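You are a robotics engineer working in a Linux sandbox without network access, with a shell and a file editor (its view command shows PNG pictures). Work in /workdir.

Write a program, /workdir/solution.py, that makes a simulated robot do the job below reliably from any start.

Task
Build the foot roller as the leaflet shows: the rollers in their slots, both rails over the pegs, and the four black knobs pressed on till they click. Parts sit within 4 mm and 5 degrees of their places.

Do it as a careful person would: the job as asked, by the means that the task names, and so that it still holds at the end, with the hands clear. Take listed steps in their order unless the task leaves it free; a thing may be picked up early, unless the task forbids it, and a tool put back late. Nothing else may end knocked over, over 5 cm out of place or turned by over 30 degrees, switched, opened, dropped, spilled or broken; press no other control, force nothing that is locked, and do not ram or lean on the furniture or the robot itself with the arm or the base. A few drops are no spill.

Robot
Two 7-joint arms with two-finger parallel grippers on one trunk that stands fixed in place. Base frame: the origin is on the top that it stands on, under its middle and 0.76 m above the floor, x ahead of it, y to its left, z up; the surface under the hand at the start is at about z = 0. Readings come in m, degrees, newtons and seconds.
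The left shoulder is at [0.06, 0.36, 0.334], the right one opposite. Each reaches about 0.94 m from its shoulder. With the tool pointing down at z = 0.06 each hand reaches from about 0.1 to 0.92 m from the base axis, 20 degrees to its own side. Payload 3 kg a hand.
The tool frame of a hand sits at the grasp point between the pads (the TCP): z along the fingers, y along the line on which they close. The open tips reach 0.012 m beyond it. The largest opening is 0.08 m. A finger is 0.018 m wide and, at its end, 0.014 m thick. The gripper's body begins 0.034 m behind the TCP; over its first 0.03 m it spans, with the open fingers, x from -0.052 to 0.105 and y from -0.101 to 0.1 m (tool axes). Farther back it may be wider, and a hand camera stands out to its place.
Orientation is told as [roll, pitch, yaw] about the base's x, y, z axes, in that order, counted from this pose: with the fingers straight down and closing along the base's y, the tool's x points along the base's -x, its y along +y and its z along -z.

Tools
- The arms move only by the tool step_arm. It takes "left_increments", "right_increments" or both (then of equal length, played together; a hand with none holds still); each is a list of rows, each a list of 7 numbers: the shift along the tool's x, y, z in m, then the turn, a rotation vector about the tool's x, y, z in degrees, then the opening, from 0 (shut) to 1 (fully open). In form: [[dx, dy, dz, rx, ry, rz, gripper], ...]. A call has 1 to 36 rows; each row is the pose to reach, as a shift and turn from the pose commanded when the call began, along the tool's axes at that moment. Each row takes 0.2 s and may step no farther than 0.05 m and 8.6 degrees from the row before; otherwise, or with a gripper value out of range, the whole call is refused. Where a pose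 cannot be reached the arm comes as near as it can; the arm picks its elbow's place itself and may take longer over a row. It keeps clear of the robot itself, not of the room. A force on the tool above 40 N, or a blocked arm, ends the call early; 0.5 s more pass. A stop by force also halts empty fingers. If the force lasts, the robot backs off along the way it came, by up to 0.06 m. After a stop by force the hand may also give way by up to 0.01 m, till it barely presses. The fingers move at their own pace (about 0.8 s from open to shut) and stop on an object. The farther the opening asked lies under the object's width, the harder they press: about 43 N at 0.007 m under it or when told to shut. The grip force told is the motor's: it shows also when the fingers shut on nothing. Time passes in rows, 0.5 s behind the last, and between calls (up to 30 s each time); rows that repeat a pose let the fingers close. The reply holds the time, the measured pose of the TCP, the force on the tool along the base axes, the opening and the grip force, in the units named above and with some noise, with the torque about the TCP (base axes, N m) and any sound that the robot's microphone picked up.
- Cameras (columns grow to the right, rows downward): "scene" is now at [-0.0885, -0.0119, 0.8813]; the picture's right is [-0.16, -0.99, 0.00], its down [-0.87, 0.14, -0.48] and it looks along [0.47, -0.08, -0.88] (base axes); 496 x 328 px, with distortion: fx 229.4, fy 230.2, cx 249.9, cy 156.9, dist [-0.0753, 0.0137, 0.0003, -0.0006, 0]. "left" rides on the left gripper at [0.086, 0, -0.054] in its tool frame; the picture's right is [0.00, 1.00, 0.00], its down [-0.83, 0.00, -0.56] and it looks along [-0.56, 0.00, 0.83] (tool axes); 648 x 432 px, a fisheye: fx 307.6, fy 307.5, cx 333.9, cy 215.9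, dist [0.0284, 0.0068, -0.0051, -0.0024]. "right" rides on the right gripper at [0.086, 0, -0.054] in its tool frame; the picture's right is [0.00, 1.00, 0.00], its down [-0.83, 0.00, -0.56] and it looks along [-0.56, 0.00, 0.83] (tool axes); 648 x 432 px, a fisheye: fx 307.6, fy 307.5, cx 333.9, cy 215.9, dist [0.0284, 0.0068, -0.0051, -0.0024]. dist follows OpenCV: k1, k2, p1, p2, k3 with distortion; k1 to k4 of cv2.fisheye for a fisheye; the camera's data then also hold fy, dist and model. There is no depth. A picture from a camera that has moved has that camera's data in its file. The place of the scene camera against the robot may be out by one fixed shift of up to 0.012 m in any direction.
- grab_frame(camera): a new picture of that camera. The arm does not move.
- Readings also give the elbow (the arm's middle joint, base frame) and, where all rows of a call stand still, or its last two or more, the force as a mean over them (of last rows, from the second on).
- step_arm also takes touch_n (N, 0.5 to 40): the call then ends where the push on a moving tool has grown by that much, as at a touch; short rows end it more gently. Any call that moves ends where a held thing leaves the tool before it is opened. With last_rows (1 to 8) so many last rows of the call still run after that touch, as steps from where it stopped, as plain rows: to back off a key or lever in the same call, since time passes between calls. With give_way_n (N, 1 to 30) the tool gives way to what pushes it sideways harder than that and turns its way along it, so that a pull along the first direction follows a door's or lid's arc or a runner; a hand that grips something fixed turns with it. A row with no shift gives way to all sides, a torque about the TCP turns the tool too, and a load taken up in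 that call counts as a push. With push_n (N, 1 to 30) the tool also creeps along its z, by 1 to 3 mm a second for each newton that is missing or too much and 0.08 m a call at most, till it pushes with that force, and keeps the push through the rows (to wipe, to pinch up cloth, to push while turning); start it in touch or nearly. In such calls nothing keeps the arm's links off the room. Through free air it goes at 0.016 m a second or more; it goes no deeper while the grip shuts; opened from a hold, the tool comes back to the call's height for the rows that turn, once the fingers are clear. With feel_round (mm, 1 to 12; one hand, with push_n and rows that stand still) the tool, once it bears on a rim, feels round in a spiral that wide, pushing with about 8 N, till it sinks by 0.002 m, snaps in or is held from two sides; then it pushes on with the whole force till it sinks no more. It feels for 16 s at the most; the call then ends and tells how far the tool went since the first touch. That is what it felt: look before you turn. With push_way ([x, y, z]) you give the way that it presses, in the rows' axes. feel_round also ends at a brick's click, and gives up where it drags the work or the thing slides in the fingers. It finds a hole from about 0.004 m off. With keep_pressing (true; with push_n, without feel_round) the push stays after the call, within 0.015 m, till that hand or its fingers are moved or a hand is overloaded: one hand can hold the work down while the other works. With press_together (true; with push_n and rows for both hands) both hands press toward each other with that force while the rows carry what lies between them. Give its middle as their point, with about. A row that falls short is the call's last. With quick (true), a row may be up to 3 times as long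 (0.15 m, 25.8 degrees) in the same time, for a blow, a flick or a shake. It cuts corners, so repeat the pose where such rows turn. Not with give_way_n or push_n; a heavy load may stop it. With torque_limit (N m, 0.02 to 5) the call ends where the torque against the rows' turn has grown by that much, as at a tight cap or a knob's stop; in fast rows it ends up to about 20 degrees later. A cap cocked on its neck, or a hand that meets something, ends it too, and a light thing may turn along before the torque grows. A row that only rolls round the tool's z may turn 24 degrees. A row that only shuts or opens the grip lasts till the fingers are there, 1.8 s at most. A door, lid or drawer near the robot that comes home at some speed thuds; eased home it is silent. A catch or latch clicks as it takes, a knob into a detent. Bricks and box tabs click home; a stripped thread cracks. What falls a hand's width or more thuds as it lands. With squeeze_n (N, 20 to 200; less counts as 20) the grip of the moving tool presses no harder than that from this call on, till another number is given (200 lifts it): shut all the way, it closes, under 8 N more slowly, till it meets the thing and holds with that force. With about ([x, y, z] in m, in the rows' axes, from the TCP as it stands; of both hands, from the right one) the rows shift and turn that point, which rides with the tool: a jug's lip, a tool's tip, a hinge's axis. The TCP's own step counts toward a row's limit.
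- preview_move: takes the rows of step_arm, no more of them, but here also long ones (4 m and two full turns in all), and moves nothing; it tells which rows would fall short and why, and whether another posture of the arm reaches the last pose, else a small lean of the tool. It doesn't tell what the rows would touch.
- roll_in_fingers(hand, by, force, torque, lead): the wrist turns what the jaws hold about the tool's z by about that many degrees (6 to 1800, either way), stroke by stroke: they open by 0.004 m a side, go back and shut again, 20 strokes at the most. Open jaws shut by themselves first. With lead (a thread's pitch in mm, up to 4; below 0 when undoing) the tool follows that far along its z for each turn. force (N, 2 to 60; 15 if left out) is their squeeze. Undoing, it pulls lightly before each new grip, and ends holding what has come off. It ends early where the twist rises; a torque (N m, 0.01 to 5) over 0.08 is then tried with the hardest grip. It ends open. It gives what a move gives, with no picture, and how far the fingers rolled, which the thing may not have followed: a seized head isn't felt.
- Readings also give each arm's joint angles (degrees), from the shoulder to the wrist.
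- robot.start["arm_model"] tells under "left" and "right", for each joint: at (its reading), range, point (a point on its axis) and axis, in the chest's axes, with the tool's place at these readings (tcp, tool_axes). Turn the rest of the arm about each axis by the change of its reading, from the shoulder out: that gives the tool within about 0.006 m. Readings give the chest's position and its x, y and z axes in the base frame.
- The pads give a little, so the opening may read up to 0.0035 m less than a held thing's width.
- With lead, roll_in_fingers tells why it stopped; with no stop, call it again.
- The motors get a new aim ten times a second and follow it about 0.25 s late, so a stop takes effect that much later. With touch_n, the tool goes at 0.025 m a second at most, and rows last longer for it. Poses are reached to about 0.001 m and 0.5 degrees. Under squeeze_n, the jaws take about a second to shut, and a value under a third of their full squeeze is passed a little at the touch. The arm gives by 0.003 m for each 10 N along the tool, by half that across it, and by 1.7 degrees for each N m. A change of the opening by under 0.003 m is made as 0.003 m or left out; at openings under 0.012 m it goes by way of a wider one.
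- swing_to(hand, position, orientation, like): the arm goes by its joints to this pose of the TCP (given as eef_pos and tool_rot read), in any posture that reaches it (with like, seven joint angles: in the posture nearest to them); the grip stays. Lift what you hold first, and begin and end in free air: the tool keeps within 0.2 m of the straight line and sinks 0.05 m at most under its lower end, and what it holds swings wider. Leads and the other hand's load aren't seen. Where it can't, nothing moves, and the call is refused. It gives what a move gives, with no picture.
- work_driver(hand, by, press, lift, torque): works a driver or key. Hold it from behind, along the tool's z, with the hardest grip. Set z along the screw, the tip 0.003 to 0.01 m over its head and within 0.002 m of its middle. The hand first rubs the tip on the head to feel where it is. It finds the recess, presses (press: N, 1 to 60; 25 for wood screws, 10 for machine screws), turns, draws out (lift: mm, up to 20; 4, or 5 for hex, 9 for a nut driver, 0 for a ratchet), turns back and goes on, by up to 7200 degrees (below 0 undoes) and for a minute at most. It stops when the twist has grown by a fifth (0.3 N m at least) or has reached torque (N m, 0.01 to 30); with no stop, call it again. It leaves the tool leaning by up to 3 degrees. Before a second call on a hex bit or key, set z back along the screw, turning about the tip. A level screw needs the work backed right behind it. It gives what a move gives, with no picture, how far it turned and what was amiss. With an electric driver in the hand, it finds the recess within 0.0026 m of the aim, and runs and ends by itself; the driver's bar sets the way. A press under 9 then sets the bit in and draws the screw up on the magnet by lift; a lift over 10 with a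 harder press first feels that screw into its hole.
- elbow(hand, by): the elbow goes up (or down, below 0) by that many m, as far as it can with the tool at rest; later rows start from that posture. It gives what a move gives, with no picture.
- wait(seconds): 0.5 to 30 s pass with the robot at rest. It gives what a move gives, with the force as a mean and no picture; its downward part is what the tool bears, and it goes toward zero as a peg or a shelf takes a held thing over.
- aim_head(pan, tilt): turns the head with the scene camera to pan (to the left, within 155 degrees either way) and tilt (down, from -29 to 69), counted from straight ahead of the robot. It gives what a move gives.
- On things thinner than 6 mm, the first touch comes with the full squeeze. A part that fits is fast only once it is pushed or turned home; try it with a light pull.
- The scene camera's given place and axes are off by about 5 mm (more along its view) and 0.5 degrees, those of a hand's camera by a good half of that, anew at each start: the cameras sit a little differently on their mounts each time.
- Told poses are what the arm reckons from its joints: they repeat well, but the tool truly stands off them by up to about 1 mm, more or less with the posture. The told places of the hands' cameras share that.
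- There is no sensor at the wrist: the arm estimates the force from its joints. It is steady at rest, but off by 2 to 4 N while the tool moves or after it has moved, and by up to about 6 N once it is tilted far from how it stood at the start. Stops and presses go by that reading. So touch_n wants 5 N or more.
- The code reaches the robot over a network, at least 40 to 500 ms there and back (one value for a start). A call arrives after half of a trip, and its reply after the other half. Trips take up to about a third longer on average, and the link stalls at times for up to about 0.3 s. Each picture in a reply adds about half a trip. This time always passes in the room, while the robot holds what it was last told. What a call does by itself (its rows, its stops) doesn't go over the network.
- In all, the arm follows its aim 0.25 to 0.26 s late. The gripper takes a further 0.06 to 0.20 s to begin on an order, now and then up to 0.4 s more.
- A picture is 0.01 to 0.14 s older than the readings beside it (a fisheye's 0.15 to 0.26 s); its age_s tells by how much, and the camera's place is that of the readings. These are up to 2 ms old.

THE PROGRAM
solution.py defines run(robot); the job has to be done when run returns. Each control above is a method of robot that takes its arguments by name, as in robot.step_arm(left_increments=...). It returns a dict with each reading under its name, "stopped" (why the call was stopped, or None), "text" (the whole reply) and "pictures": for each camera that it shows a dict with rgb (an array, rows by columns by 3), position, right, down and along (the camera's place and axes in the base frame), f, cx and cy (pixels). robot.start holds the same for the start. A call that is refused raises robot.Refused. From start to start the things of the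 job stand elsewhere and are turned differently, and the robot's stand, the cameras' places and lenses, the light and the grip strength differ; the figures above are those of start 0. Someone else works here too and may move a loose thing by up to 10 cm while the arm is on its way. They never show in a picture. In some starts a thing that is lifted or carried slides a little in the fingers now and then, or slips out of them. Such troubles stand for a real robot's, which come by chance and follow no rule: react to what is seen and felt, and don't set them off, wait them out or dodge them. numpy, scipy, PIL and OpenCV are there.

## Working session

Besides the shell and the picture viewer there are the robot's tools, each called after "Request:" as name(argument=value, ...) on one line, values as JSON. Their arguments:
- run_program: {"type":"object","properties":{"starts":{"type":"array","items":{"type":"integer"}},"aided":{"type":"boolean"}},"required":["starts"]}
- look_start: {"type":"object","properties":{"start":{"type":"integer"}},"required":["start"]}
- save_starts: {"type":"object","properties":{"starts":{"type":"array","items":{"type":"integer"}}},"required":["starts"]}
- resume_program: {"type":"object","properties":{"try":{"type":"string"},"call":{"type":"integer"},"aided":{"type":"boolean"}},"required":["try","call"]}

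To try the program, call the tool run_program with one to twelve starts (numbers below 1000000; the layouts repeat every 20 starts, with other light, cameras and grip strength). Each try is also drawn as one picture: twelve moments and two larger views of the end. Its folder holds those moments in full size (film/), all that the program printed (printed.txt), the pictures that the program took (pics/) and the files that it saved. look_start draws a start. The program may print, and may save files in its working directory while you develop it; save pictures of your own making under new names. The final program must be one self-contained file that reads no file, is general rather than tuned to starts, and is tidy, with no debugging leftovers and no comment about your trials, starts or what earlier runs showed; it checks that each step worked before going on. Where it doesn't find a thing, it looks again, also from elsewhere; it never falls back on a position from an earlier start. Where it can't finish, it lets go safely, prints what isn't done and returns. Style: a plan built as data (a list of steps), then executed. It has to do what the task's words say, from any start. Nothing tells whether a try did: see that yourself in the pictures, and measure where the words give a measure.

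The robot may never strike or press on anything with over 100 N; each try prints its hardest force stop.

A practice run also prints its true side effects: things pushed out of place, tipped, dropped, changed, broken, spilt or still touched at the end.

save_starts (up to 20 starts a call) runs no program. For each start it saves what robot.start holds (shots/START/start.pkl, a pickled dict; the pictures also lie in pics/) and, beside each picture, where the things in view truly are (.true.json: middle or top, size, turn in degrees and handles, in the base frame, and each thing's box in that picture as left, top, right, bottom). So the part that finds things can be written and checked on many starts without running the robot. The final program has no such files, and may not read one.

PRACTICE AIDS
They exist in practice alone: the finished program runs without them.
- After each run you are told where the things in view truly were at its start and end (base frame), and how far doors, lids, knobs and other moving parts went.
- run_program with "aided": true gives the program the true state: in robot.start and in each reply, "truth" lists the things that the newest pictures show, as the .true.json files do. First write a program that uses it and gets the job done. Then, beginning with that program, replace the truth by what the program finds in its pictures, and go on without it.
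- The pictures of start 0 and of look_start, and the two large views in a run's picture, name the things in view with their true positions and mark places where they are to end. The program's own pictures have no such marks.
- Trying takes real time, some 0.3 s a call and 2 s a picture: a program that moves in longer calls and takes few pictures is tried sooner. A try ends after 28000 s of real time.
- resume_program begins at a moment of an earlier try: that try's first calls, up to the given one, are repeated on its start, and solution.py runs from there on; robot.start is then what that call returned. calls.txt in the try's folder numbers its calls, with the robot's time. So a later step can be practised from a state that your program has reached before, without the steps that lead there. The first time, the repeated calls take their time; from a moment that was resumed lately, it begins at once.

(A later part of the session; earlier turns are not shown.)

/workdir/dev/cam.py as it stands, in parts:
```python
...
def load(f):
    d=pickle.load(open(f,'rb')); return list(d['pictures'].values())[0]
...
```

```bash
cd /workdir/dev; cat shim.py; cat h.py; cat lg.sh; cat ed.py; ls ../runs | tail -30
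```

```text
# ================= development only
import pickle as _pk, time as _tm
np.set_printoptions(precision=1, suppress=True, linewidth=200)
_run, _fit, _look, _play = run, fit, Arm.look, Arm.play
_S = {'n': 0, 'truth': None}
_NAMES = {'rail': 'keeper rail', 'knob': 'press knob', 'frame': 'foot roller frame'}
def _name(shape):
    for k in (BEADED, KNOBBLY, RIBBED, RAIL, KNOB):
        if k.shape.pieces[0] is shape.pieces[0]: return k.name
    return 'frame'
def fit(views, shape, guesses, leeway, reaches, load=()):
    p, q = _fit(views, shape, guesses, leeway, reaches, load)
    if p is None: print('   fit none'); return p, q
    import sys
    f = sys._getframe(1); who = f.f_code.co_name
    if who in ('fit_frame', '<listcomp>'): who = f.f_back.f_code.co_name
    n = _name(shape); T = getattr(views[-1], 'truth', None); err = ''
    if T:
        ts = [t for t in T if t['name'] == _NAMES.get(n, n)]
        if ts:
            t = min(ts, key=lambda t: np.linalg.norm(t['centre'] - p.at)); c = np.array(t['centre']) * [1, 1, n != 'frame']
            err = 'err %s %.1f' % ((p.at - c) * 1000, wrap(p.heading - t['yaw'] - 90, 180) if n != 'knob' else 0)
    g = guesses[0].inverse() @ p
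    print('   v%d %s %s q%.2f at %s h%.1f d %s %s %s' % (views[-1].n, who, n, q, p.at * 1000, p.heading, g.at * 1000, Rotation.from_matrix(g.axes).as_rotvec(degrees=True), err))
    return p, q
def _look2(self):
    r = self.robot.grab_frame(camera=self.name); pic = r['pictures'][self.name]
    v = View(pic, self.pose, self.mount, self.opening, self.table_colour); self.table_colour = v.table_colour
    _S['n'] += 1; v.n = _S['n']; T = r.get('truth'); v.truth = T['things'] if isinstance(T, dict) else T
    B = _S['B']; P = lambda p: None if p is None else (p.at, p.axes)
    _pk.dump(dict(picture=pic, tool=P(v.tool), mount=P(v.mount), opening=v.opening, tc=v.table_colour, truth=v.truth, hand=self.name, t=self.readings['t'],
                  frame=P(B.frame), fitted=len(B.fitted), load=B.load and (B.load.kind.name, P(B.load.grip))), open('v%03d.pkl' % v.n, 'wb'))
    return v
Arm.look = _look2
def _play2(self, poses, **limits):
    r = _play(self, poses, **limits); h = self.name
    extra = [l for l in r['text'].split('\n') if l and not l.startswith(('t:', 'left_', 'right_', 'chest', 'head', 'stops so', 'stopped in')) and 'joints allow' not in l]
    if limits or r['stopped'] or extra or self.pose.distance(poses[-1]) > 0.0015 or len(poses) == 4 and poses[0] is poses[3]:
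        print('   t%.0f %s %s at %s off %s F %s op %.1f %s %s' % (r['t'], h[0], limits or '', self.pose.at * 1000, (self.pose.at - poses[-1].at) * 1000, r[h + '_wrist_force'], self.opening * 1000, (r['stopped'] or '')[:60], ' | '.join(extra)[:300]))
    return r
Arm.play = _play2
_init, _lo, _cg = Builder.__init__, Builder.push, Builder.choose_grip
def _wrap(cls):
    do = cls.do
    def do2(self, b):
        print('STEP', self, 't', b.arms['left'].readings['t']); return do(self, b)
    cls.do = do2
for _c in (Calibrate, Place, Inspect): _wrap(_c)
def _init2(self, robot, plan):
    _init(self, robot, plan); _S['B'] = self
def _lo2(self, seat):
    ok = _lo(self, seat); print('   lower' if ok else 'lower', ok, self.load.kind.name, self.offset_from(seat) * 1000); return ok
def _cg2(self, step, part):
    p, g, s = _cg(self, step, part); print('   grip', self.arm.name, 'h%.0f' % p.heading, 'lean %.0f' % g.angle(DOWN), 'seat h%.0f' % s.heading, self.arm.readings[self.arm.name + '_joint angles']); return p, g, s
Builder.__init__, Builder.push, Builder.choose_grip = _init2, _lo2, _cg2
def run(robot):
    import sys
    out, sys.stdout = sys.stdout, open('log.txt', 'w', buffering=1)
    try: _run(robot)
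    finally:
        sys.stdout = out
        L = open('log.txt').read().split('\n')
        print('\n'.join(l[:200] for l in L if l and not l.startswith(('   ', 'STEP'))), '\nend t', _S['B'].arms['left'].readings['t'], 'views', _S['n'])
import sys,pickle,glob,os,time,json
import numpy as np,cv2
np.set_printoptions(precision=1,suppress=True,linewidth=200)
exec(''.join(open(f).read() for f in sorted(glob.glob('/workdir/dev/v/[a-y]_*.py'))))
M0=Pose([0.086,0,-0.054],Rotation.from_matrix(np.array([[0,1,0],[-0.8268,0,-0.5625],[-0.5625,0,0.8268]]).T).as_matrix())
def tp(d,h): return Pose(d[h+'_eef_pos'],Rotation.from_euler('xyz',d[h+'_tool_rot'],degrees=True).as_matrix()@np.diag([-1.,1,-1]))
def gv(run,name,mount=None,tc=None):
    d=pickle.load(open(f'/workdir/runs/{run}/{name}.pkl','rb')); h=list(d['pictures'])[0]
    v=View(d['pictures'][h],tp(d,h),mount or M0,d[h+'_opening'],tc); v.d=d; v.h=h; return v
def truth(v,name):
    T=v.d['truth']; T=T['things'] if isinstance(T,dict) else T
    name={'rail':'keeper rail','knob':'press knob','frame':'foot roller frame'}.get(name,name)
    return [level(*t['centre'][:2],0 if 'frame' in name else t['centre'][2],wrap(t['yaw']+90,180)) for t in T if t['name']==name]
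def overlay(v,items,s=2,crop=None):
    im=cv2.resize(np.clip(v.lens['rgb']*1.4,0,255).astype(np.uint8),None,fx=s,fy=s,interpolation=cv2.INTER_CUBIC); allp=[]
    for shape,pose,load in items:
        for P,px,n,mat in trace(v,shape,pose,v.mount,load):
            if not len(P): continue
            off,w=v.edges(px,n,3,mat); allp.append(px)
            for p,nn,o,ww in zip(px,n,off,w):
                a=tuple(int(round(x*16)) for x in (p+0.5)*s-0.5); b=tuple(int(round(x*16)) for x in (p+nn*o+0.5)*s-0.5)
                if ww>0.2: cv2.line(im,a,b,(255,255,0),1,cv2.LINE_AA,4)
                cv2.circle(im,a,14,(0,255,255) if ww>0.2 else (255,0,255),-1,cv2.LINE_AA,4)
    im=im[::-1,::-1]
    if crop: x,y,w,h=[int(c*s) for c in crop]; im=im[y:y+h,x:x+w]
    return np.ascontiguousarray(im)
def sheet(ims,cols,f='/workdir/pics/m.png'):
    ims=list(ims)
    while len(ims)%cols: ims.append(ims[0]*0)
    cv2.imwrite(f,np.vstack([np.hstack(ims[i:i+cols]) for i in range(0,len(ims),cols)])[...,::-1])
KINDS={k.name:k for k in (BEADED,KNOBBLY,RIBBED,RAIL,KNOB)}
def lv(run,n):
    d=pickle.load(open(f'/workdir/runs/{run}/v{n:03d}.pkl','rb')); v=View(d['picture'],Pose(*d['tool']),Pose(*d['mount']),d['opening'],d['tc']); v.d=d; v.h=d['hand']
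    v.frame=d['frame'] and Pose(*d['frame']); v.fitted=[s for s in make_plan() if hasattr(s,'kind')][:d['fitted']]
    if d['load']: v.kind=KINDS[d['load'][0]]; v.grip=Pose(*d['load'][1])
    return v
def near(v,kind,p=None): return min(truth(v,kind.name),key=lambda t:t.distance(p or v.tool))
def rel(a,b):
    d=a.inverse()@b; return np.r_[d.at*1000,Rotation.from_matrix(d.axes).as_rotvec(degrees=True)]
#!/bin/bash
# lg.sh run from-pattern count
grep -v "find_parts.* q0\.[0-3]" /workdir/runs/$1/log.txt | sed 's/stopped in row \([0-9]*\) ([a-z]* hand): the force on the tool changed/touch@\1/; s/  */ /g; s/-0\. /0 /g; s/ 0\. / 0 /g; s/\[ /[/g; s/ \]/]/g' | grep -A${3:-60} -m1 -- "$2" | cut -c1-${4:-170}
class F:
    def __init__(s,f): s.f='/workdir/dev/'+f; s.s=open(s.f).read()
    def rep(s,a,b,new):
        i=s.s.index(a); j=s.s.index(b,i); s.s=s.s[:i]+new+s.s[j:]; s.save()
    def sub(s,a,b):
        assert s.s.count(a)==1,(s.s.count(a),a); s.s=s.s.replace(a,b); s.save()
    def save(s): open(s.f,'w').write(s.s)
010_start21
010_start22
010_start23
010_start26
010_start31
010_start36
011_start44
011_start45
011_start47
011_start48
011_start49
011_start50
011_start52
011_start53
011_start54
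011_start55
011_start57
011_start58
012_start54
012_start55
012_start57
012_start59
012_start60
012_start62
012_start63
012_start66
012_start67
012_start71
012_start76
012_start79
```

```bash
cd /workdir/dev; ./lg.sh 012_start76 "STEP the knob" 120 200; python t26.py 2>&1 | tail -5; cat t26.py
```

```text
STEP the knobbly roller at -66, +0 mm on the frame t 126.4
 v22 spot_frame frame q0.94 at [307.9 -127.8 -0.8] h-5.6 d [-3.3 1.9 -0.8] [0 0 -0.3] err [-0.1 0.2 -0.8] 0.4
 v22 spot_parts knobbly roller q0.93 at [216.5 109.7 15.7] h-85.3 d [0.4 1.5 -5.3] [0 0.5 -1.1] err [-0.5 2.7 -5.3] 0.7
 v22 spot_parts knobbly roller q0.94 at [445.7 121.6 29.2] h-85.9 d [5.8 -6.9 8.2] [0 -0.3 -1.6] err [-7.3 -3.4 8.2] 0.1
 grip right h95 lean 0 seat h90 [-19.7, -66.4, 59.8, 142.0, 52.5, 88.2, 12.2]
 v23 sharpen knobbly roller q0.69 at [216.6 108.2 18.] h94.3 d [-1.5 0.1 2.4] [0 -0.6 -0.4] err [-0.4 1.2 -3.] 0.3
 v24 sharpen knobbly roller q0.62 at [216.8 106.9 20.2] h94.4 d [-1.2 -0.2 2.1] [0 0.3 0.1] err [-0.2 -0.1 -0.8] 0.4
 t142 r {'touch_n': 10} at [216.9 107.3 26.1] off [0.1 0.5 0.4] F [1.2, 0.6, -0.6] op 34.8 
 t144 r at [216.8 107.3 26.3] off [-0.1 0 0.2] F [1.6, 1.6, -0.1] op 26.8 
 v25 measure_grip knobbly roller q0.66 at [242.5 -119.6 72.3] h84.2 d [1.2 -0.1 0.1] [0 -0.1 -0.2] err [-0.5 1.4 -0.7] 2.2
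 v25 track_frame frame q0.90 at [307.4 -127.8 0] h-5.5 d [-0.5 -0.1 0] [-0.1 0 0.1] err [-0.6 0.2 0] 0.5
 t154 r {'touch_n': 8} at [241.1 -121.9 44.1] off [0. 0 7.4] F [1.3, 0.5, -0.9] op 26.8 touch@9 
 lower True knobbly roller [-0.4 0.1 0]
 t156 r at [241.1 -121.9 44.1] off [0. 0 0.] F [0.6, 1.6, -2.1] op 34.8 
 v26 track_frame frame q0.86 at [308.2 -128. -0.2] h-5.3 d [0.8 -0.2 -0.2] [0. 0.1 0.2] err [-0.8 0 -0.2] 0.7
 v26 is_seated knobbly roller q0.78 at [242. -122.5 37.9] h84.7 d [-0.7 0.5 0] [0 0 0.1] err [0 0.5 -0.1] 0.7
STEP the knobbly roller at +66, +0 mm on the frame t 157.8
 grip right h94 lean 0 seat h90 [3.9, -30.0, 63.4, 170.5, 50.3, 35.5, -65.5]
 v27 sharpen knobbly roller q0.82 at [452. 126.2 20.9] h94.5 d [0 0.8 -0.1] [0 -0.2 0.4] err [0 1.2 -0.1] 0.5
 v28 sharpen knobbly roller q0.73 at [451.7 125.7 20.6] h94.4 d [-0.4 0.3 -0.3] [0 -0.5 -0.1] err [-0.3 0.7 -0.4] 0.4
 t166 r {'touch_n': 10} at [451.2 126.3 26.3] off [-0.5 0.6 0.2] F [0.3, 0.9, -0.8] op 34.8 
 t168 r at [451.3 126.3 26.4] off [0.1 0 0.1] F [0.1, 0.8, -0.9] op 26.8 
 t172 r at [372.6 -132.4 135.1] off [-1.5 1.1 0.1] F [0.8, 0.4, -1.5] op 26.8 
 v29 measure_grip knobbly roller q0.65 at [374.6 -134.2 72.6] h84.5 d [0.3 -0.1 0.3] [0 -0.1 0.2] err [-0.4 0.8 -0.4] -0.5
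 v29 track_frame frame q0.82 at [308.2 -128.7 -0.1] h-5.2 d [0.1 -0.7 -0.1] [-0.1 0.1 0.1] err [-0.8 -0.7 -0.1] 0.8
 t179 r {'touch_n': 8} at [374. -134. 44.] off [0.7 -0.6 8.1] F [0.1, 1.6, -3.3] op 26.8 touch@9 
 lower True knobbly roller [0. 0.3 0.7]
 t181 r at [374.1 -133.9 44.] off [0.1 0.1 0] F [0.1, 1.1, -2.5] op 34.8 
 v30 track_frame frame q0.87 at [307. -128.4 0.1] h-5.4 d [-1.2 0.2 0.1] [0 0.2 -0.2] err [0 -0.4 0.1] 0.6
 v30 is_seated knobbly roller q0.70 at [373. -135.2 38.] h84.1 d [-0.6 -0.2 0] [0 0. -0.5] err [0 -0.2 0] 0.1
STEP the ribbed roller at -110, +0 mm on the frame t 182.3
 v32 spot_frame frame q0.93 at [308. -128. -0.1] h-5.4 d [-3.2 1.8 -0.1] [0 -0.1 -0.1] err [1. 0 -0.1] 0.6
 v32 spot_parts ribbed roller q0.86 at [360.3 121.1 15.9] h-85.4 d [0.9 1.3 -5.1] [0 0.8 4.6] err [1.3 3.1 -5.1] 0.6
 v32 spot_parts ribbed roller q0.85 at [312.6 117.2 15.7] h-85.0 d [-1. 1.7 -5.3] [0 1. -0.8] err [1.6 3.2 -5.3] 1.0
 grip right h95 lean 0 seat h90 [-14.5, -58.9, 58.2, 142.9, 47.2, 82.1, 16.8]
 v33 sharpen ribbed roller q0.66 at [310.7 115.5 17.6] h94.4 d [-1.4 2. 1.9] [0 -0.3 -0.6] err [-0.3 1.5 -3.4] 0.4
 v34 sharpen ribbed roller q0.63 at [311.1 114.5 20.8] h94.5 d [-1. -0.3 3.2] [0 1.4 0.2] err [0.1 0.5 -0.2] 0.5
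 t199 r {'touch_n': 10} at [310.5 115.1 26.4] off [-0.6 0.6 0.1] F [0.6, 1.7, 1.3] op 34.8 
 t201 r at [310.5 115.1 26.4] off [0. 0 0.] F [0.6, 1.7, 1.2] op 26.8 
 v35 measure_grip ribbed roller q0.73 at [198.7 -117.6 73.4] h84.4 d [0.3 0 0.4] [0 0. -0.1] err [-0.3 0.4 0.4] -0.6
 v35 track_frame frame q0.81 at [307.3 -127.7 -0.1] h-5.3 d [-0.7 0.2 -0.1] [0 0.1 0.1] err [0.3 0.3 -0.1] 0.7
 t212 r {'touch_n': 8} at [197.2 -116.5 43.8] off [-0.4 0.9 8.] F [0.5, 0.0, 0.7] op 26.8 touch@9 
 lower True ribbed roller [-0.7 0.4 0.6]
 t214 r at [197. -116.4 43.7] off [-0.2 0.1 -0.1] F [-1.1, -0.2, 0.1] op 34.8 
 t215 r at [198.2 -117.4 135.4] off [1.2 -1. 0.4] F [0.4, 1.3, -1.9] op 34.8 
 v36 track_frame frame q0.90 at [308. -127.8 -0.3] h-5.3 d [0.7 0 -0.3] [0 0 0.] err [0 0.2 -0.3] -0.3
 v36 is_seated ribbed roller q0.57 at [198. -117.4 37.9] h84.8 d [0.1 0.5 0.1] [0 0.1 0.1] err [0 0.6 -0.1] -0.2
STEP the ribbed roller at +110, +0 mm on the frame t 215.4
 grip right h95 lean 0 seat h90 [11.7, -38.9, 67.2, 173.0, 59.6, 42.1, -63.1]
 v37 sharpen ribbed roller q0.78 at [358.2 119.2 18.] h94.3 d [-1.7 2.2 2.1] [0 -0.4 -0.3] err [-0.8 1.2 -3.] 0.3
 v38 sharpen ribbed roller q0.76 at [358.3 118.4 20.6] h94.3 d [-0.8 0 2.6] [0 1.1 0] err [-0.7 0.4 -0.4] 0.3
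 t224 r {'touch_n': 10} at [358.5 119.2 26.6] off [0.2 0.8 0.5] F [1.9, -0.9, -2.7] op 34.8 
 t226 r at [358.4 119.2 26.6] off [-0.1 0 0.] F [1.6, -0.5, -2.4] op 26.8 
 v39 measure_grip ribbed roller q0.73 at [418.2 -136.5 73.3] h84.9 d [0.6 -0.1 0.5] [0. 0.1 0.5] err [0.2 1.5 0.3] -0.1
 v39 track_frame frame q0.79 at [307.2 -127.2 -0.4] h-5.7 d [-0.9 0.5 -0.4] [0 0.1 -0.4] err [-0.8 0.8 -0.4] -0.7
 t237 r {'touch_n': 8} at [417.1 -138. 44.] off [-0.4 -0.2 8.4] F [0.4, 0.4, -0.6] op 26.8 touch@9 
 lower True ribbed roller [0.5 0 1.]
 t239 r at [417.6 -137.6 44.] off [0.5 0.4 0] F [2.7, 1.3, -0.8] op 34.4 
 v40 track_frame frame q0.83 at [307.1 -128.5 0.8] h-5.3 d [0 -1.3 0.8] [0. 0.1 0.4] err [-0.9 -0.5 0.8] -0.3
 v40 is_seated ribbed roller q0.72 at [416.9 -138.3 38.3] h84.3 d [0.3 -0.2 -0.3] [0 -0.1 -0.5] err [-0.1 0.7 0.3] 0.3
STEP inspecting the rollers t 240.5
 v42 spot_frame frame q0.94 at [308.1 -128.1 -0.5] h-5.4 d [-3.1 1.6 -0.5] [0.1 -0.1 -0.1] err [0.1 -0.1 -0.5] -0.4
 v42 is_seated beaded roller q0.96 at [286.1 -126.8 36.8] h84.9 d [-0.7 0 -0.6] [0 -0.1 0.2] err [0.1 -0.8 -1.2] -0.1
 v42 is_seated beaded roller q0.91 at [329. -131.4 36.9] h84.8 d [-1.3 0.8 -0.6] [0 -0.1 0.2] err [0 -0.4 -1.1] -0.2
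 v42 is_seated knobbly roller q0.85 at [241.2 -122.4 37.3] h84.7 d [-0.5 1.1 -0.1] [0 0.1 0.1] err [-0.8 0.6 -0.7] 0.7
 v42 is_seated knobbly roller q0.67 at [373. -134.7 37.4] h84.9 d [-0.5 0.7 -0.1] [0 0 0.3] err [0 1.3 -0.6] -0.1
 v42 is_seated ribbed roller q0.76 at [197.2 -117.9 36.8] h84.9 d [-0.2 1.3 -0.5] [0 0 0.3] err [-0.8 0.1 -1.2] -0.1
 v42 is_seated ribbed roller q0.82 at [417. -137.7 37.4] h84.4 d [0.6 0.6 -0.2] [0 0 -0.3] err [0 1.3 -0.6] 0.4
STEP the rail at +0, -72 mm on the frame t 245.5
 v44 spot_frame frame q0.94 at [308.4 -128.5 -0.5] h-5.4 d [-2.7 1.3 -0.5] [0 -0.1 -0.1] err [0.4 -0.5 -0.5] -0.4
 v44 spot_parts rail q1.00 at [341.5 -300.6 13.8] h0.9 d [0.5 -2.6 -7.2] [0 -1. 1.2] err [1.5 -4.6 -7.2] 0.9
 v44 spot_parts rail q0.99 at [341.8 -355.8 13.6] h1.1 d [0.8 -3.8 -7.4] [0 -1.1 1.4] err [1.8 -5.8 -7.4] 1.1
 grip left h1 lean 0 seat h-0 [-22.6, -33.4, 69.2, 123.2, 32.6, 73.0, 32.3]
 v45 sharpen rail q0.96 at [341.2 -296.1 17.5] h-0.0 d [-0.1 4.5 3.7] [0 -0.8 -0.9] err [1.2 -0.1 -3.5] -0.0
 v46 sharpen rail q0.99 at [339.9 -296.2 20.7] h-0.0 d [-1.2 -0.1 3.2] [0 1. -0.] err [-0.1 -0.2 -0.3] -0.0
 t270 l {'touch_n': 10} at [339.5 -296.3 28.5] off [-0.3 -0.1 0.3] F [1.8, -3.0, 1.2] op 33.6 
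 t272 l at [339.5 -296.4 28.7] off [0 -0.1 0.2] F [2.2, -2.1, 1.4] op 17.2 
 v47 measure_grip rail q0.91 at [298.7 -230.5 97.6] h-5.5 d [0.2 0 0.9] [0 0.8 0.1] err [0.7 -0.5 0.6] -0.5
 v47 track_frame frame q0.70 at [308.5 -127.6 0.7] h-5.7 d [0.1 0.9 0.7] [0 -0.1 -0.3] err [0.5 0.4 0.7] -0.7
 t284 l {'touch_n': 8} at [300.2 -200. 56.9] off [0 -0.7 7.5] F [-0.3, -0.8, 0.4] op 17.2 touch@16 
 lower True rail [-0.4 -0.8 0.1]
 t286 l at [300.2 -199.9 56.9] off [0. 0.1 0] F [-0.1, -0.7, 0.0] op 34.4 
 v48 track_frame frame q0.85 at [307.8 -128.1 0.9] h-5.6 d [-0.7 -0.6 0.9] [0 0 0.1] err [-0.2 -0.1 0.9] -0.6
 v48 is_seated rail q0.98 at [300.5 -199.8 49.9] h-6.0 d [-0.3 0 -0.1] [0 0 -0.4] err [-0.5 0.2 0.9] 0.0
STEP the rail at +0, +72 mm on the frame t 287.2
 grip left h1 lean 0 seat h-0 [36.3, 29.9, 31.9, 113.7, -24.4, 42.6, 77.0]
 v49 sharpen rail q1.00 at [340.6 -350.1 16.9] h-0.2 d [-1. 5.7 3.4] [0 -0.6 -1.2] err [0.6 -0.1 -4.1] -0.2
 t292 l at [341.3 -349. 60.] off [0.9 1.1 0.6] F [0.5, 0.1, -0.4] op 34.4 
 v50 sharpen rail q0.95 at [341. -349.8 20.5] h0.0 d [0.5 0.2 3.6] [0. 1.1 0.2] err [1. 0.2 -0.5] 0.0
 t295 l {'touch_n': 10} at [341.3 -350. 27.8] off [0.4 -0.2 -0.2] F [0.6, -0.1, 1.2] op 34.4 
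 t297 l at [341.3 -350. 27.9] off [0. 0 0.1] F [0.8, -0.2, 1.4] op 17.2 
 t301 l at [319.6 -26.3 136.4] off [1.4 0.3 1.4] F [1.0, -2.0, 0.6] op 17.2 
 v51 measure_grip rail q0.93 at [316.7 -26.8 99.5] h-5.8 d [-0.7 0.1 1.] [0 0.6 -0.3] err [0.7 0.2 0.5] 0.2
 v51 track_frame frame q0.77 at [308. -128.1 0.3] h-5.5 d [0.2 0.1 0.3] [0 -0.2 0] err [0 -0.1 0.3] -0.5
 t309 l {'touch_n': 8} at [315.4 -56.6 56.8] off [-0.1 0 8.5] F [-1.8, -0.6, 0.9] op 17.2 touch@15 
 lower True rail [-0.4 -0.1 1.1]
 t311 l at [315.4 -56.6 56.8] off [0. 0 0.] F [-1.3, -0.5, 0.2] op 34.0 
 v52 track_frame frame q0.78 at [307.8 -128.3 0.2] h-5.4 d [-0.2 -0.3 0.2] [0 -0.2 0.1] err [-0.2 -0.3 0.2] -0.4
 v52 is_seated rail q0.95 at [313.7 -56.6 49.1] h-5.2 d [-0.7 0 0] [0 0.1 0.2] err [-0.3 -0.6 0.1] -0.2
STEP the knob at -88, -72 mm on the frame t 312.5
 v54 spot_frame frame q0.90 at [308. -128.1 0.3] h-5.5 d [2.8 2.2 0.3] [-0.1 -0.1 -0.2] err [0 -0.1 0.3] -0.5
 v54 spot_parts knob q1.00 at [431.4 -414.8 11.2] h-0.0 d [3.4 -2.8 -3.1] [0 0 -0.] err [1.4 -1.8 -2.8] 0.0
 v54 spot_parts knob q1.00 at [250.5 -414.3 11.3] h-0.0 d [2.5 -8.3 -3.] [0 0 -0.] err [0.5 -1.3 -2.7] 0.0
 v54 spot_parts knob q1.00 at [371.2 -414.8 11.2] h-0.0 d [3.2 -5.8 -3.1] [0 0 -0.] err [1.2 -1.8 -2.8] 0.0
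 v54 spot_parts knob q1.00 at [310.9 -414.7 11.2] h-0.0 d [2.9 -5.7 -3.1] [0 0 -0.] err [0.9 -1.7 -2.8] 0.0
 v54 spot_parts knob q0.50 at [396.4 308.6 10.2] h0.0 d [1.4 -2.4 -4.1] [0 0 0.] err [26.4 721.6 -3.8] 0.0
 v54 spot_parts knob q0.46 at [382.4 303.2 14.9] h0.0 d [11.4 -1.8 0.6] [0. 0 0.] err [12.4 716.2 0.9] 0.0
 v54 spot_parts knob q0.51 at [332.4 411. 15.2] h-0.0 d [-8.6 7. 0.9] [0 0 -0.] err [22.4 824. 1.2] 0.0
the knob at -88, -72 mm on the frame: the knob is out of reach
STEP the knob at -88, -72 mm on the frame t 327.9
 v56 spot_frame frame q0.88 at [307.2 -128.3 0.1] h-5.2 d [2. 1.9 0.1] [-0.1 -0.1 0.1] err [-0.8 -0.3 0.1] -0.2
 v56 spot_parts knob q1.00 at [252. -419. 7.2] h-0.0 d [4. -10. -7.1] [0 0 -0.] err [2. -6. -6.8] 0.0
 v56 spot_parts knob q1.00 at [313. -418.9 7.1] h-0.0 d [5. -9.9 -7.2] [0 0 -0.] err [3. -5.9 -6.9] 0.0
 v56 spot_parts knob q1.00 at [434.9 -418.6 7.1] h0.0 d [9.9 -9.6 -7.2] [0 0 0.] err [4.9 -5.6 -6.9] 0.0
 v56 spot_parts knob q1.00 at [374.3 -419.3 6.5] h0.0 d [6.3 -10.3 -7.8] [0 0 0.] err [4.3 -6.3 -7.5] 0.0
 v56 spot_parts knob q0.50 at [396. 312.6 6.2] h0.0 d [4. 1.6 -8.1] [0 0 0.] err [26. 725.6 -7.8] 0.0
 v56 spot_parts knob q0.76 at [263.8 370.7 8.5] h-0.0 d [6.8 11.7 -5.8] [0 0 -0.] err [13.8 783.7 -5.5] 0.0
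 v56 spot_parts knob q0.41 at [274.3 330.6 5.6] h-0.0 d [2.3 -1.4 -8.7] [0 0 -0.] err [24.3 743.6 -8.4] 0.0
the knob at -88, -72 mm on the frame: the knob is out of reach
STEP the knob at -88, -72 mm on the frame t 343.4
 v58 spot_frame frame q0.90 at [307.9 -128.6 1.4] h-5.4 d [-0.5 4.3 1.4] [-0.2 -0.1 -0.1] err [-0.1 -0.6 1.4] -0.4
011_start58 l (-0.088, 0.07200000000000001) knob [-0.7  0.8 -0.2] peg [-0.9  2.8 -1.6] diff [ 0.1 -2. ] h11.5 lean 0 False
011_start58 l (-0.088, 0.07200000000000001) knob [ 0.7  1.5 -1.3] peg [-1.   2.6 -1.6] diff [ 1.7 -1.1] h10.7 lean 1 True
011_start58 l (0.088, 0.07200000000000001) knob [-0.1 -1.2 -0.6] peg [-0.2 -0.8 -0.9] diff [ 0.1 -0.4] h10.3 lean 0 True
72 [ 0.19 -0.04 -0.21 -0.23  0.06 -0.63  4.75  1.56] [0.76 0.5  0.62 0.6  0.87 1.16 4.81 3.55]
42 [ 0.03 -0.07 -0.18 -0.26 -0.05 -0.5   0.94  2.13] [ 0.41  0.01 -0.25 -0.18  0.22 -0.81 10.08  0.76]
from h import *
import re
RUNS=sorted(os.path.basename(p) for p in glob.glob('../runs/01[01]_start*')+['../runs/009_start0'])
R=[]
for r in RUNS:
    L=open(f'../runs/{r}/log.txt').read().split('\n'); step=None
    for i,l in enumerate(L):
        m=re.match(r'STEP the knob at ([-+]\d+), ([-+]\d+)',l)
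        if l.startswith('STEP'): step=m and (int(m.group(1))*MM,int(m.group(2))*MM)
        if step and "{'touch_n': 8}" in l and 'track_frame' in ''.join(L[i-3:i]):
            j=max(k for k in range(i) if 'track_frame' in L[k]); n=int(L[j].split()[0][1:])
            v=lv(r,n); K=near(v,KNOB); F=truth(v,'frame')[0]; est=v.tool@v.grip
            ek=(est.at-K.at)@v.tool.axes*1000; ep=(v.frame.out([*step,0])-F.out([*step,0]))@v.tool.axes*1000
            at=[float(x) for x in re.search(r'at \[(.*?)\]',l).group(1).split()]; off=[float(x) for x in re.search(r'off \[(.*?)\]',l).group(1).split()]
            nxt=L[i+1]; R.append([*ek,*ep,off[2]-5,v.tool.angle(level(0,0,0,v.tool.heading)@DOWN)])
            if off[2]>7.5: print(r,v.h[0],step,'knob',ek,'peg',ep,'diff',(ek-ep)[:2],'h%.1f'%(off[2]-5),'lean %.0f'%R[-1][-1],'snap' in nxt)
R=np.array(R); np.set_printoptions(precision=2); print(len(R),R.mean(0),R.std(0)); ok=R[:,6]<2.5; print(ok.sum(),R[ok].mean(0),R[~ok].mean(0))
```

```bash
cd /workdir/dev; for r in ../runs/011_* ../runs/012_*; do echo == $r; awk '/STEP the knob/{k=1} k' $r/log.txt | grep -E "touch_n': (8|20|30)|lower" | sed 's/stopped in row \([0-9]*\) ([a-z]* hand): the force on the tool changed/touch@\1/; s/  */ /g' | awk '/lower/{printf "%s\n", $0; next} {match($0,/touch_n.: [0-9]+/); f=substr($0,RSTART+10,RLENGTH-10); match($0,/at \[[^]]*\]/); a=substr($0,RSTART,RLENGTH); n=split(a,b," "); printf "%s:%s%s ", f, b[n], ($0~/snap/?"S":"")}' | cut -c1-150 | head -12; done
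```

```text
== ../runs/011_start44
8:]  lower True knobbly roller [ 0.1 0. -0.6]
8:44.5]  lower True knobbly roller [0.6 0.4 0.2]
8:]  lower True ribbed roller [-0.3 -0. -0. ]
8:40.9]  lower True ribbed roller [-0.5 -0.4 -0.5]
8:56.5]  lower True rail [ 0.8 -0.4 0.3]
8:56.5]  lower True rail [ 0.8 -0. 1.1]
8:72.4]  lower True knob [ 0.1 -0.3 -3.7]
8:74.4]  lower True knob [ 0.4 -0.3 -4.5]
8:73.2]  lower True knob [ 0.4 0.2 -3.7]
8:86.1] lower False knob [ 0.7 0.8 12.7]
8:76.7]  lower True knob [ 0.6 0.4 -4.3]
== ../runs/011_start45
8:43.7]  lower True knobbly roller [-0.1 0.7 -0.3]
8:43.5]  lower True knobbly roller [-0.5 0.2 0.1]
8:42.2]  lower True ribbed roller [ 0.2 -0.4 1.4]
8:41.7]  lower True ribbed roller [ 0.2 -0.4 0.3]
8:56.9]  lower True rail [-0. 0.2 0.5]
8:56.7]  lower True rail [0.7 0.1 0.1]
8:72.8]  lower True knob [0.7 0. 0. ]
8:73.2]  lower True knob [ 0.7 -0. 0.4]
8:73.3]  lower True knob [-0.2 -0.1 -0.7]
8:78.9]  lower True knob [-0.4 0.5 0.3]
== ../runs/011_start47
8:43.5]  lower True knobbly roller [-0.1 0.6 0.2]
8:43.6]  lower True knobbly roller [ 0.3 1.2 -0.2]
8:41.6]  lower True ribbed roller [0. 0.4 0.6]
8:42.1]  lower True ribbed roller [ 0.6 -0.1 -0.3]
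8:56.8]  lower True rail [-0.6 -0.5 0. ]
8:56.8]  lower True rail [-0.6 -0.2 -0.1]
8:72.9]  lower True knob [ 0.7 0.2 -0.5]
8:83.8] lower False knob [-0.6 0.3 11.7]
8:73.4]  lower True knob [-0.1 0.6 -2.1]
8:73.5]  lower True knob [ 0.9 0.1 -1.1]
8:84.6] lower False knob [-0.2 0.4 12.2]
8:74.5]  lower True knob [-0.2 0.9 -1.9]
== ../runs/011_start48
8:43.9]  lower True knobbly roller [ 0.3 -0.2 -0.6]
8:43.8]  lower True knobbly roller [ 0.2 0.7 -0.5]
8:42.5]  lower True ribbed roller [-0.3 -0.2 0.7]
8:42.1]  lower True ribbed roller [ 0.1 -0.1 0.1]
8:56.3]  lower True rail [ 0.6 -0.6 -0.1]
8:57.2]  lower True rail [0.4 0.7 0.4]
8:74.1]  lower True knob [ 0.2 0.5 -2.6]
8:71.8]S  lower True knob [ 0.5 1.2 -1.6]
8:73.5]  lower True knob [ 0.1 -0.1 -2.4]
8:]  lower True knob [ 0.2 0.5 -2.2]
== ../runs/011_start49
8:43.7]  lower True knobbly roller [ 0.3 1.6 -0.6]
8:44.2]  lower True knobbly roller [ 0.2 1.1 -0.5]
8:42.1]  lower True ribbed roller [-0.4 0.2 1.3]
8:41.4]  lower True ribbed roller [ 0.6 -0.3 0.5]
8:56.3]  lower True rail [0.1 0.2 0.8]
8:56.7]  lower True rail [-0.1 0.7 0.5]
8:82.6] lower False knob [ 0.4 -0. 11.3]
8:72.7]  lower True knob [0.3 0.1 0.4]
8:72.8]  lower True knob [-0.2 -0.1 -0.4]
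8:72.7]  lower True knob [-0.2 -0.1 -0.8]
8:]  lower True knob [-0.6 -0.2 -0. ]
== ../runs/011_start50
8:]  lower True knobbly roller [ 0. -0.4 0.3]
8:44.2]  lower True knobbly roller [ 0.1 0.8 -0.6]
8:42.3]  lower True ribbed roller [-0.1 -0.5 0.9]
8:42.6]  lower True ribbed roller [ 0.1 -0.1 0.6]
8:56.2]  lower True rail [ 0.1 -0.1 -0.1]
8:55.9]  lower True rail [-0.1 -0.1 0.5]
8:72.9]  lower True knob [ 0.9 -0.1 -1.1]
8:] lower False knob [ 0.3 0.1 11.3]
8:73.2]  lower True knob [ 0.6 0.4 -1.5]
8:72.1]  lower True knob [-0.1 0.4 -1.3]
8:82.8] lower False knob [ 0.3 -0.1 11.1]
8:82.3]  lower True knob [-0.2 0.7 -1.2]
== ../runs/011_start52
8:43.9]  lower True knobbly roller [-0.4 0.3 -0.6]
8:43.9]  lower True knobbly roller [ 0.1 1.1 -0.4]
8:41.2]  lower True ribbed roller [-0.2 -0.2 0.6]
8:41.1]  lower True ribbed roller [-0.1 0.8 0.7]
8:]  lower True rail [-0.1 -0.2 0. ]
8:56.7]  lower True rail [-0.2 0.1 0.2]
8:]  lower True knob [ 0. -0.2 -1.5]
8:73.2]  lower True knob [-0.4 0.7 -2.2]
8:72.3]  lower True knob [ 0.4 0.1 -3.6]
8:72.8]  lower True knob [-0.2 0.6 -2.7]
== ../runs/011_start53
8:43.9]  lower True knobbly roller [-0.2 0.1 1. ]
8:43.7]  lower True knobbly roller [ 0.4 0.7 -0.3]
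8:43.1]  lower True ribbed roller [-0.4 -0.1 1.1]
8:]  lower True ribbed roller [-0.1 0.7 0.1]
8:57.2]  lower True rail [-0.4 -0.2 0.5]
8:57.4]  lower True rail [-0.5 -0.6 0.4]
8:72.8]  lower True knob [-0.1 0.1 -1. ]
8:73.2]  lower True knob [-0.2 0.6 -1.3]
8:71.1]  lower True knob [ 0.7 -0.3 -1.2]
8:72.3]  lower True knob [ 0. 0.9 -0.1]
== ../runs/011_start54
8:43.6]  lower True knobbly roller [ 0.1 0.7 -0.4]
8:43.9]  lower True knobbly roller [0.1 0.8 0.5]
8:41.9]  lower True ribbed roller [-0.2 0.5 0.9]
8:42.3]  lower True ribbed roller [ 0.8 -0.3 1.1]
8:56.7]  lower True rail [ 0.2 -0.5 0.4]
8:60.1]  lower True rail [0.2 0.1 1.1]
8:72.8]  lower True knob [-0.3 0.5 -0.9]
8:73.3]S  lower True knob [-0.2 0.3 -0.7]
8:74.3]  lower True knob [-0.7 -0.4 -0.7]
8:83.8] lower False knob [ 0.3 -0.1 11.9]
8:82.8] lower False knob [-0.1 0.2 11.1]
8:21.8] 8:82.3] lower False knob [-0. 0.3 11.2]
== ../runs/011_start55
8:]  lower True knobbly roller [ 0.1 -0.5 -1. ]
8:43.9]  lower True knobbly roller [ 0.4 0. -0.1]
8:41.9]  lower True ribbed roller [-0.4 -0.2 0.5]
8:41.9]  lower True ribbed roller [ 0.4 -0.6 0.2]
8:57.5]  lower True rail [-0.3 -0.1 0.3]
8:29.9] 8:30.7] 8:30.6] 8:29.8] 
== ../runs/011_start57
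8:43.7]  lower True knobbly roller [-0.2 -0.2 -0.5]
8:43.6]  lower True knobbly roller [ 0.3 -0. -0.7]
8:42.4]  lower True ribbed roller [-0.5 0.4 0.7]
8:41.7]  lower True ribbed roller [-0.1 -0.2 -0.2]
8:56.3]  lower True rail [ 0.4 -0.1 -1.4]
8:56.3]  lower True rail [-0.3 0.2 0.2]
8:72.6]  lower True knob [ 1.1 0. -0.3]
8:73.6]  lower True knob [ 0.4 0.7 -4.5]
8:72.5]  lower True knob [ 0.5 0.2 -4.1]
8:21.6] 8:] 8:21.5] 8:22.3] 
== ../runs/011_start58
8:43.5]  lower True knobbly roller [ 0.8 0.1 -0.9]
8:43.9]  lower True knobbly roller [ 0.2 0.4 -1.3]
8:41.7]  lower True ribbed roller [-0.3 0.4 0.8]
8:42.3]  lower True ribbed roller [-0.1 0.3 0.6]
8:57.1]  lower True rail [-0.6 -0.2 0.2]
8:56.9]  lower True rail [-0.2 -0.2 0.1]
8:72.8]S  lower True knob [-0.6 0.2 -1.2]
8:84.9] lower False knob [ 0.2 -0.4 11.5]
8:83.8]  lower True knob [ 0.4 0.2 -2. ]
8:72.8]  lower True knob [-0.2 0.4 -3.1]
8:82.5]  lower True knob [ 0.1 0.6 -1.1]
== ../runs/012_start54
8:45.6]  lower True knobbly roller [-0. 0.3 0.1]
8:43.6]  lower True knobbly roller [ 0.6 -0.2 -0.7]
8:43.2]  lower True ribbed roller [-0.6 0.1 0.8]
8:43.5]  lower True ribbed roller [0. 0.4 1. ]
8:59.5]  lower True rail [ 0.2 -0.2 0.8]
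8:57.4]  lower True rail [ 0.1 -0.3 0.1]
8:72.8] 20:71.4]S  lower True knob [-0.4 0.1 -0.4]
8:72.2]S  lower True knob [-0. 0.3 0.2]
8:] 20:]S  lower True knob [-0.1 -0.1 -0.4]
8:73.3] 20:72.1]S  lower True knob [ 0.3 -0. -0.4]
== ../runs/012_start55
8:43.9]  lower True knobbly roller [ 0. 0.7 -0.5]
8:43.9]  lower True knobbly roller [-0.2 0.2 0. ]
8:43.8]  lower True ribbed roller [ 0.2 -0.1 0.3]
8:43.9]  lower True ribbed roller [-0.1 0.2 0.5]
8:57.7]  lower True rail [ 0. -0.1 0.7]
8:57.6]  lower True rail [ 0.3 -0.1 0.3]
8:73.3] 20:72.3]S  lower True knob [-0.7 0.3 -0.2]
8:73.4] 20:71.9]S  lower True knob [ 0. 0.2 -1. ]
8:85.1] 20:83.7] 30:77.9] lower False knob [ 1.8 -0.9 5.9]
8:84.8] 20:84.8] 30:84.3] lower False knob [ 3.3 0.8 11.7]
8:85.7] 20:85.7] 30:85.6] lower False knob [-1.2 -0.3 13.4]
8:85.1] 20:84.9] 30:84.2] lower False knob [ 0.8 1.6 12.6]
== ../runs/012_start57
8:]  lower True knobbly roller [-0.1 0.6 -0.8]
8:43.7]  lower True knobbly roller [ 0.6 -0.3 -0.8]
8:42.9]  lower True ribbed roller [0.4 0.2 0. ]
8:43.2]  lower True ribbed roller [ 0.6 0.7 -0.2]
8:56.5]  lower True rail [ 0.4 0.2 -1.1]
8:56.5]  lower True rail [-0.2 -0. 0.7]
8:73.4] 20:71.2]S  lower True knob [ 0.4 0.1 -1.2]
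8:73.3] 20:68.6]S  lower True knob [ 0.3 0.5 -3.3]
8:74.5] 20:69.3]S  lower True knob [-0.2 -1. -3.9]
8:74.1] 20:69.2]S  lower True knob [-0.4 -0.2 -3.6]
== ../runs/012_start59
8:44.5]  lower True knobbly roller [ 0.7 0.1 -0. ]
8:44.3]  lower True knobbly roller [ 0. 0.5 -0.1]
8:43.8]  lower True ribbed roller [-0.5 -0.8 0.3]
8:43.9]  lower True ribbed roller [ 0.8 0.7 -0.5]
8:56.8]  lower True rail [ 0.6 -0.1 -0.1]
8:56.9]  lower True rail [ 0.5 0.1 -0.4]
8:72.3] 20:71.1]S  lower True knob [-0.3 0.7 -0.6]
8:83.4] 20:72.8]S  lower True knob [-0.1 0.1 0.9]
8:83.4] 20:73.5] 30:70.7]S  lower True knob [ 0.4 -0.6 -2.2]
8:84.2] 20:72.5]S  lower True knob [-0.1 0.3 -0.2]
== ../runs/012_start60
8:44.2]  lower True knobbly roller [-0.1 -0.4 -0.8]
8:44.1]  lower True knobbly roller [ 0.4 0.2 -0.5]
8:42.1]  lower True ribbed roller [-0.4 0.5 0.2]
8:43.2]  lower True ribbed roller [-0.4 0.1 0.5]
8:56.3]  lower True rail [-0.1 -0.2 -0.3]
8:56.1]  lower True rail [ 0.1 -0.2 -0. ]
8:86.8] 20:83.7] 30:78.8] lower False knob [7.7 0.2 5.1]
8:] 20:86.9] 30:84.8] lower False knob [ 3.3 -0.7 11.4]
8:69.2] 20:] 30:65.8] lower False knob [ 1.8 -1.1 -5.6]
8:65.8] 20:65.4] 30:65.5] lower False knob [ 3.3 1. -5.3]
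8:65.7] 20:65.5] 30:65.3] lower False knob [ 0.4 -2.3 -6. ]
8:18.2] 8:24.5] 8:22.7] 8:73.9] 20:70.9]S  lower True knob [ 0. -0. -1.9]
== ../runs/012_start62
8:45.8]  lower True knobbly roller [0.3 0. 0.4]
8:]  lower True knobbly roller [ 0.5 1.2 -0.1]
8:43.5]  lower True ribbed roller [0.2 0. 0.5]
8:]  lower True ribbed roller [-0.4 -0.1 -0.2]
8:62.7]  lower True rail [-0.4 0.1 2.1]
8:57.5]  lower True rail [ 0.3 0.1 -0.1]
8:74.2] 20:73.2]S  lower True knob [ 0.4 0. -0.2]
8:78.7] 20:72.8]S  lower True knob [0.1 0.3 0.1]
8:74.3] 20:73.1]S  lower True knob [-0.2 0.3 0.3]
8:73.9] 20:72.5]S  lower True knob [-0. 0. -0.7]
== ../runs/012_start63
8:44.2]  lower True knobbly roller [-0.5 0.1 -0.3]
8:]  lower True knobbly roller [0.7 0.4 0. ]
8:43.8]  lower True ribbed roller [-0. 0.4 0.7]
8:44.2]  lower True ribbed roller [ 0.8 -0.5 1. ]
8:57.3]  lower True rail [ 0.5 -0.9 0.1]
8:57.2]  lower True rail [-0.4 0. -1. ]
8:73.8] 20:72.8]S  lower True knob [-0.8 0.5 -0.2]
8:83.4] 20:72.6]S  lower True knob [ 0.9 -0.1 0.3]
8:71.9] 20:70.6]S  lower True knob [ 0.4 0.2 -1. ]
8:] 20:71.9]S  lower True knob [ 0.2 0.2 -0.1]
== ../runs/012_start66
8:43.9]  lower True knobbly roller [-0.1 0.8 -0.6]
8:44.1]  lower True knobbly roller [0.2 1.1 0. ]
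8:43.4]  lower True ribbed roller [ 0.4 -0.1 0. ]
8:43.5]  lower True ribbed roller [ 1.5 0.3 -0.5]
8:56.9]  lower True rail [0.2 0.1 0.1]
8:]  lower True rail [ 0.1 0.3 -0. ]
8:73.5] 20:72.3]S  lower True knob [ 0.4 -0. -0.1]
8:] 20:72.2]S  lower True knob [0.1 0.2 0.5]
8:73.4] 20:72.1]S  lower True knob [-0.6 -0. 0.1]
8:73.7] 20:72.5]S  lower True knob [ 0.1 -0. 0.1]
== ../runs/012_start67
8:43.9]  lower True knobbly roller [ 0.4 -0.1 -0.2]
8:43.9]  lower True knobbly roller [ 0.2 0. -0.1]
8:43.4]  lower True ribbed roller [-0.1 -0.6 0.6]
8:42.2]  lower True ribbed roller [-0.1 0.1 0.2]
8:56.7]  lower True rail [ 0.2 -0.6 -0.2]
8:56.5]  lower True rail [0.5 0.1 0.3]
8:73.7] 20:72.3]S  lower True knob [ 0.6 0. -0.1]
8:83.2] 20:72.6]S  lower True knob [0.3 0.3 0.1]
8:73.3] 20:]S  lower True knob [ 0. 0.2 -0.6]
8:73.6] 20:72.3]S  lower True knob [-0.3 0.3 -0.4]
== ../runs/012_start71
8:44.1]  lower True knobbly roller [-0.4 0.2 -0.1]
8:44.1]  lower True knobbly roller [0.3 0.8 1.1]
8:44.2]  lower True ribbed roller [0.4 0.5 0.9]
8:43.8]  lower True ribbed roller [0.4 0.5 0.4]
8:56.8]  lower True rail [ 0.7 -0.9 -0.5]
8:56.9]  lower True rail [0.4 0.2 0. ]
8:72.9] 20:71.3]S  lower True knob [0.5 0.1 0.1]
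8:73.6] 20:]S  lower True knob [ 0.4 -0. -1. ]
8:72.1] 20:70.5]S  lower True knob [ 0.5 -0.7 -1.5]
8:73.3] 20:70.4]S  lower True knob [-0.1 -0.4 -2. ]
== ../runs/012_start76
8:44.1]  lower True knobbly roller [-0.4 0.1 -0. ]
8:44.]  lower True knobbly roller [0. 0.3 0.7]
8:43.8]  lower True ribbed roller [-0.7 0.4 0.6]
8:]  lower True ribbed roller [ 0.5 -0. 1. ]
8:56.9]  lower True rail [-0.4 -0.8 0.1]
8:56.8]  lower True rail [-0.4 -0.1 1.1]
8:72.3] 20:]S  lower True knob [0.1 0.1 0.2]
8:74.2] 20:70.6]S  lower True knob [ 0.4 -0.4 -1.5]
== ../runs/012_start79
8:43.7]  lower True knobbly roller [-0.3 -0.3 -0.5]
8:43.9]  lower True knobbly roller [ 0.1 0.3 -0.4]
8:43.8]  lower True ribbed roller [0. 0.6 0.4]
8:42.8]  lower True ribbed roller [0.5 0.4 0.2]
8:56.3]  lower True rail [ 0.6 0.2 -0.6]
8:56.7]  lower True rail [ 0.3 -0.1 -0. ]
8:73.3] 20:70.9]S  lower True knob [-0.1 0.3 -1.6]
8:83.4] 20:70.8]S  lower True knob [ 0.2 -0. -1.7]
8:72.6] 20:70.6]S  lower True knob [ 0.3 -0.1 -1.8]
8:73.6] 20:70.4]S  lower True knob [-0. 0.1 -2. ]
```

```bash
cd /workdir/dev; awk '/STEP the knob at/{k=1} k' ../runs/012_start76/log.txt | grep -E "STEP|grip (left|right)|reach|lower" | cut -c1-160; grep -n "preview" ../runs/012_start76/calls.txt | wc -l; grep -n -B3 -A3 "preview" ../runs/012_start76/calls.txt | sed -n 150,200p | cut -c1-200
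```

```text
STEP the knob at -88, -72 mm on the frame t 312.5
the knob at -88, -72 mm on the frame: the knob is out of reach
STEP the knob at -88, -72 mm on the frame t 327.9
the knob at -88, -72 mm on the frame: the knob is out of reach
STEP the knob at -88, -72 mm on the frame t 343.4
   grip left h-90 lean 8 seat h180 [28.5, -4.1, 19.9, 123.7, 1.5, 59.9, -132.2]
   lower True knob [0.1 0.1 0.2]
STEP the knob at -88, +72 mm on the frame t 382.3
   grip right h-90 lean 0 seat h180 [-4.9, -39.4, 45.4, 140.0, 28.3, 72.1, 24.1]
   lower True knob [ 0.4 -0.4 -1.5]
STEP the knob at +88, -72 mm on the frame t 427.5
the knob at +88, -72 mm on the frame: the knob is out of reach
STEP the knob at +88, -72 mm on the frame t 441.4
the knob at +88, -72 mm on the frame: the knob is out of reach
STEP the knob at +88, -72 mm on the frame t 457.2
the knob at +88, -72 mm on the frame: the knob is out of reach
STEP the knob at +88, -72 mm on the frame t 480.8
the knob at +88, -72 mm on the frame: the knob is out of reach
273
288-288 343.4 s step_arm
289:289 343.5 s preview_move
290:290 343.6 s preview_move
291:291 343.6 s preview_move
292:292 343.7 s preview_move
293:293 343.8 s preview_move
294:294 343.8 s preview_move
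295:295 343.9 s preview_move
296:296 344.0 s preview_move
297:297 344.1 s preview_move
298:298 344.1 s preview_move
299:299 344.2 s preview_move
300:300 344.2 s preview_move
301:301 344.3 s preview_move
302:302 344.4 s preview_move
303:303 344.4 s preview_move
304:304 344.5 s preview_move
305:305 344.6 s preview_move
306:306 344.6 s preview_move
307:307 344.7 s preview_move
308:308 344.8 s preview_move
309:309 344.9 s preview_move
310-310 349.5 s step_arm
311-311 350.8 s step_arm
312-312 350.9 s grab_frame
313-313 352.1 s step_arm
314-314 352.2 s grab_frame
315:315 353.9 s preview_move
316:316 354.0 s preview_move
317:317 354.0 s preview_move
318-318 357.4 s step_arm
319-319 358.4 s step_arm
320-320 358.4 s grab_frame
--
338-338 390.7 s step_arm
339-339 391.8 s elbow
340-340 394.6 s step_arm
341:341 394.6 s preview_move
342:342 394.7 s preview_move
343-343 397.9 s step_arm
344-344 397.9 s grab_frame
345-345 400.1 s step_arm
--
358-358 424.3 s step_arm
359-359 425.9 s step_arm
360-360 427.5 s step_arm
361:361 427.6 s preview_move
362:362 427.6 s preview_move
363:363 427.7 s preview_move
364:364 427.8 s preview_move
365:365 427.8 s preview_move
```

```bash
cd /workdir/dev; ls; grep -h "grip \(left\|right\)" ../runs/012_*/log.txt | awk '{print $2,$3,$4,$5,$6,$7}' | sort | uniq -c | sort -k1 -n -r | awk '$3 ~ /h-/ || $5!=0' | head -40; ls ../shots | head -30; python - <<'E'
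import pickle
d=pickle.load(open('/workdir/shots/16/start.pkl','rb'))
print(d['arm_model']['right'])
E
```

```text
a_old.py
a_vision_old.py
aided2.py
base.py
cal.pkl
cam.py
ed.py
h.py
kin.py
lay.py
lg.sh
mk.sh
mont.py
mp.py
o1
o2
shim.py
t1.py
t10.py
t11.py
t12.py
t13.py
t14.py
t15.py
t16.py
t17.py
t18.py
t19.py
t2.py
t20.out
t20.py
t21.py
t22.py
t23.py
t24.py
t25.py
t26.py
t27.py
t28.py
t29.py
t3.py
t30.py
t31.py
t32.py
t4.py
t5.py
t6.py
t7.py
t8.py
t9.py
v
vis.py
     27 left h-90 lean 0 seat h-0
      9 right h-90 lean 0 seat h-0
      9 left h-90 lean 0 seat h180
      4 left h-3 lean 0 seat h-0
      3 left h-90 lean 8 seat h180
      2 left h-1 lean 0 seat h-0
      2 left h-0 lean 0 seat h-0
      1 right h-90 lean 0 seat h180
      1 left h-90 lean 8 seat h-0
      1 left h-6 lean 0 seat h-0
      1 left h-135 lean 8 seat h180
      1 left h-135 lean 14 seat h180
      1 left h-135 lean 14 seat h-0
      1 left h-120 lean 14 seat h180
      1 left h-105 lean 8 seat h-0
      1 left h-105 lean 14 seat h180
      1 left h-105 lean 0 seat h-0
0
1
10
11
12
13
14
15
16
17
18
19
2
3
4
5
6
7
8
9
{'at': [-20.95, -24.67, -0.2, 140.21, -0.09, 64.43, -20.99], 'range': [[-164.0, 164.0], [-99.0, 99.0], [-164.0, 164.0], [6.0, 174.0], [-164.0, 164.0], [-33.0, 179.0], [-209.0, 119.0]], 'point': [[0.06, -0.36, 0.0], [0.06, -0.36, 0.0], [-0.0632, -0.3128, 0.2872], [0.0068, -0.3399, 0.3216], [0.3631, -0.4775, 0.2305], [0.3631, -0.4775, 0.2305], [0.4453, -0.5092, 0.1235]], 'axis': [[0.0, 0.0, 1.0], [0.3576, 0.9339, 0.0], [-0.3897, 0.1492, 0.9088], [0.3606, 0.9327, 0.0015], [0.8418, -0.3247, -0.4312], [0.3599, 0.933, 0.0], [0.0004, -0.0001, -1.0]], 'slides': [False, False, False, False, False, False, False], 'tcp': [0.4453, -0.5092, 0.0235], 'tool_axes': [[-1.0, 0.0019, -0.0004], [0.0019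, 1.0, -0.0001], [0.0004, -0.0001, -1.0]]}
```

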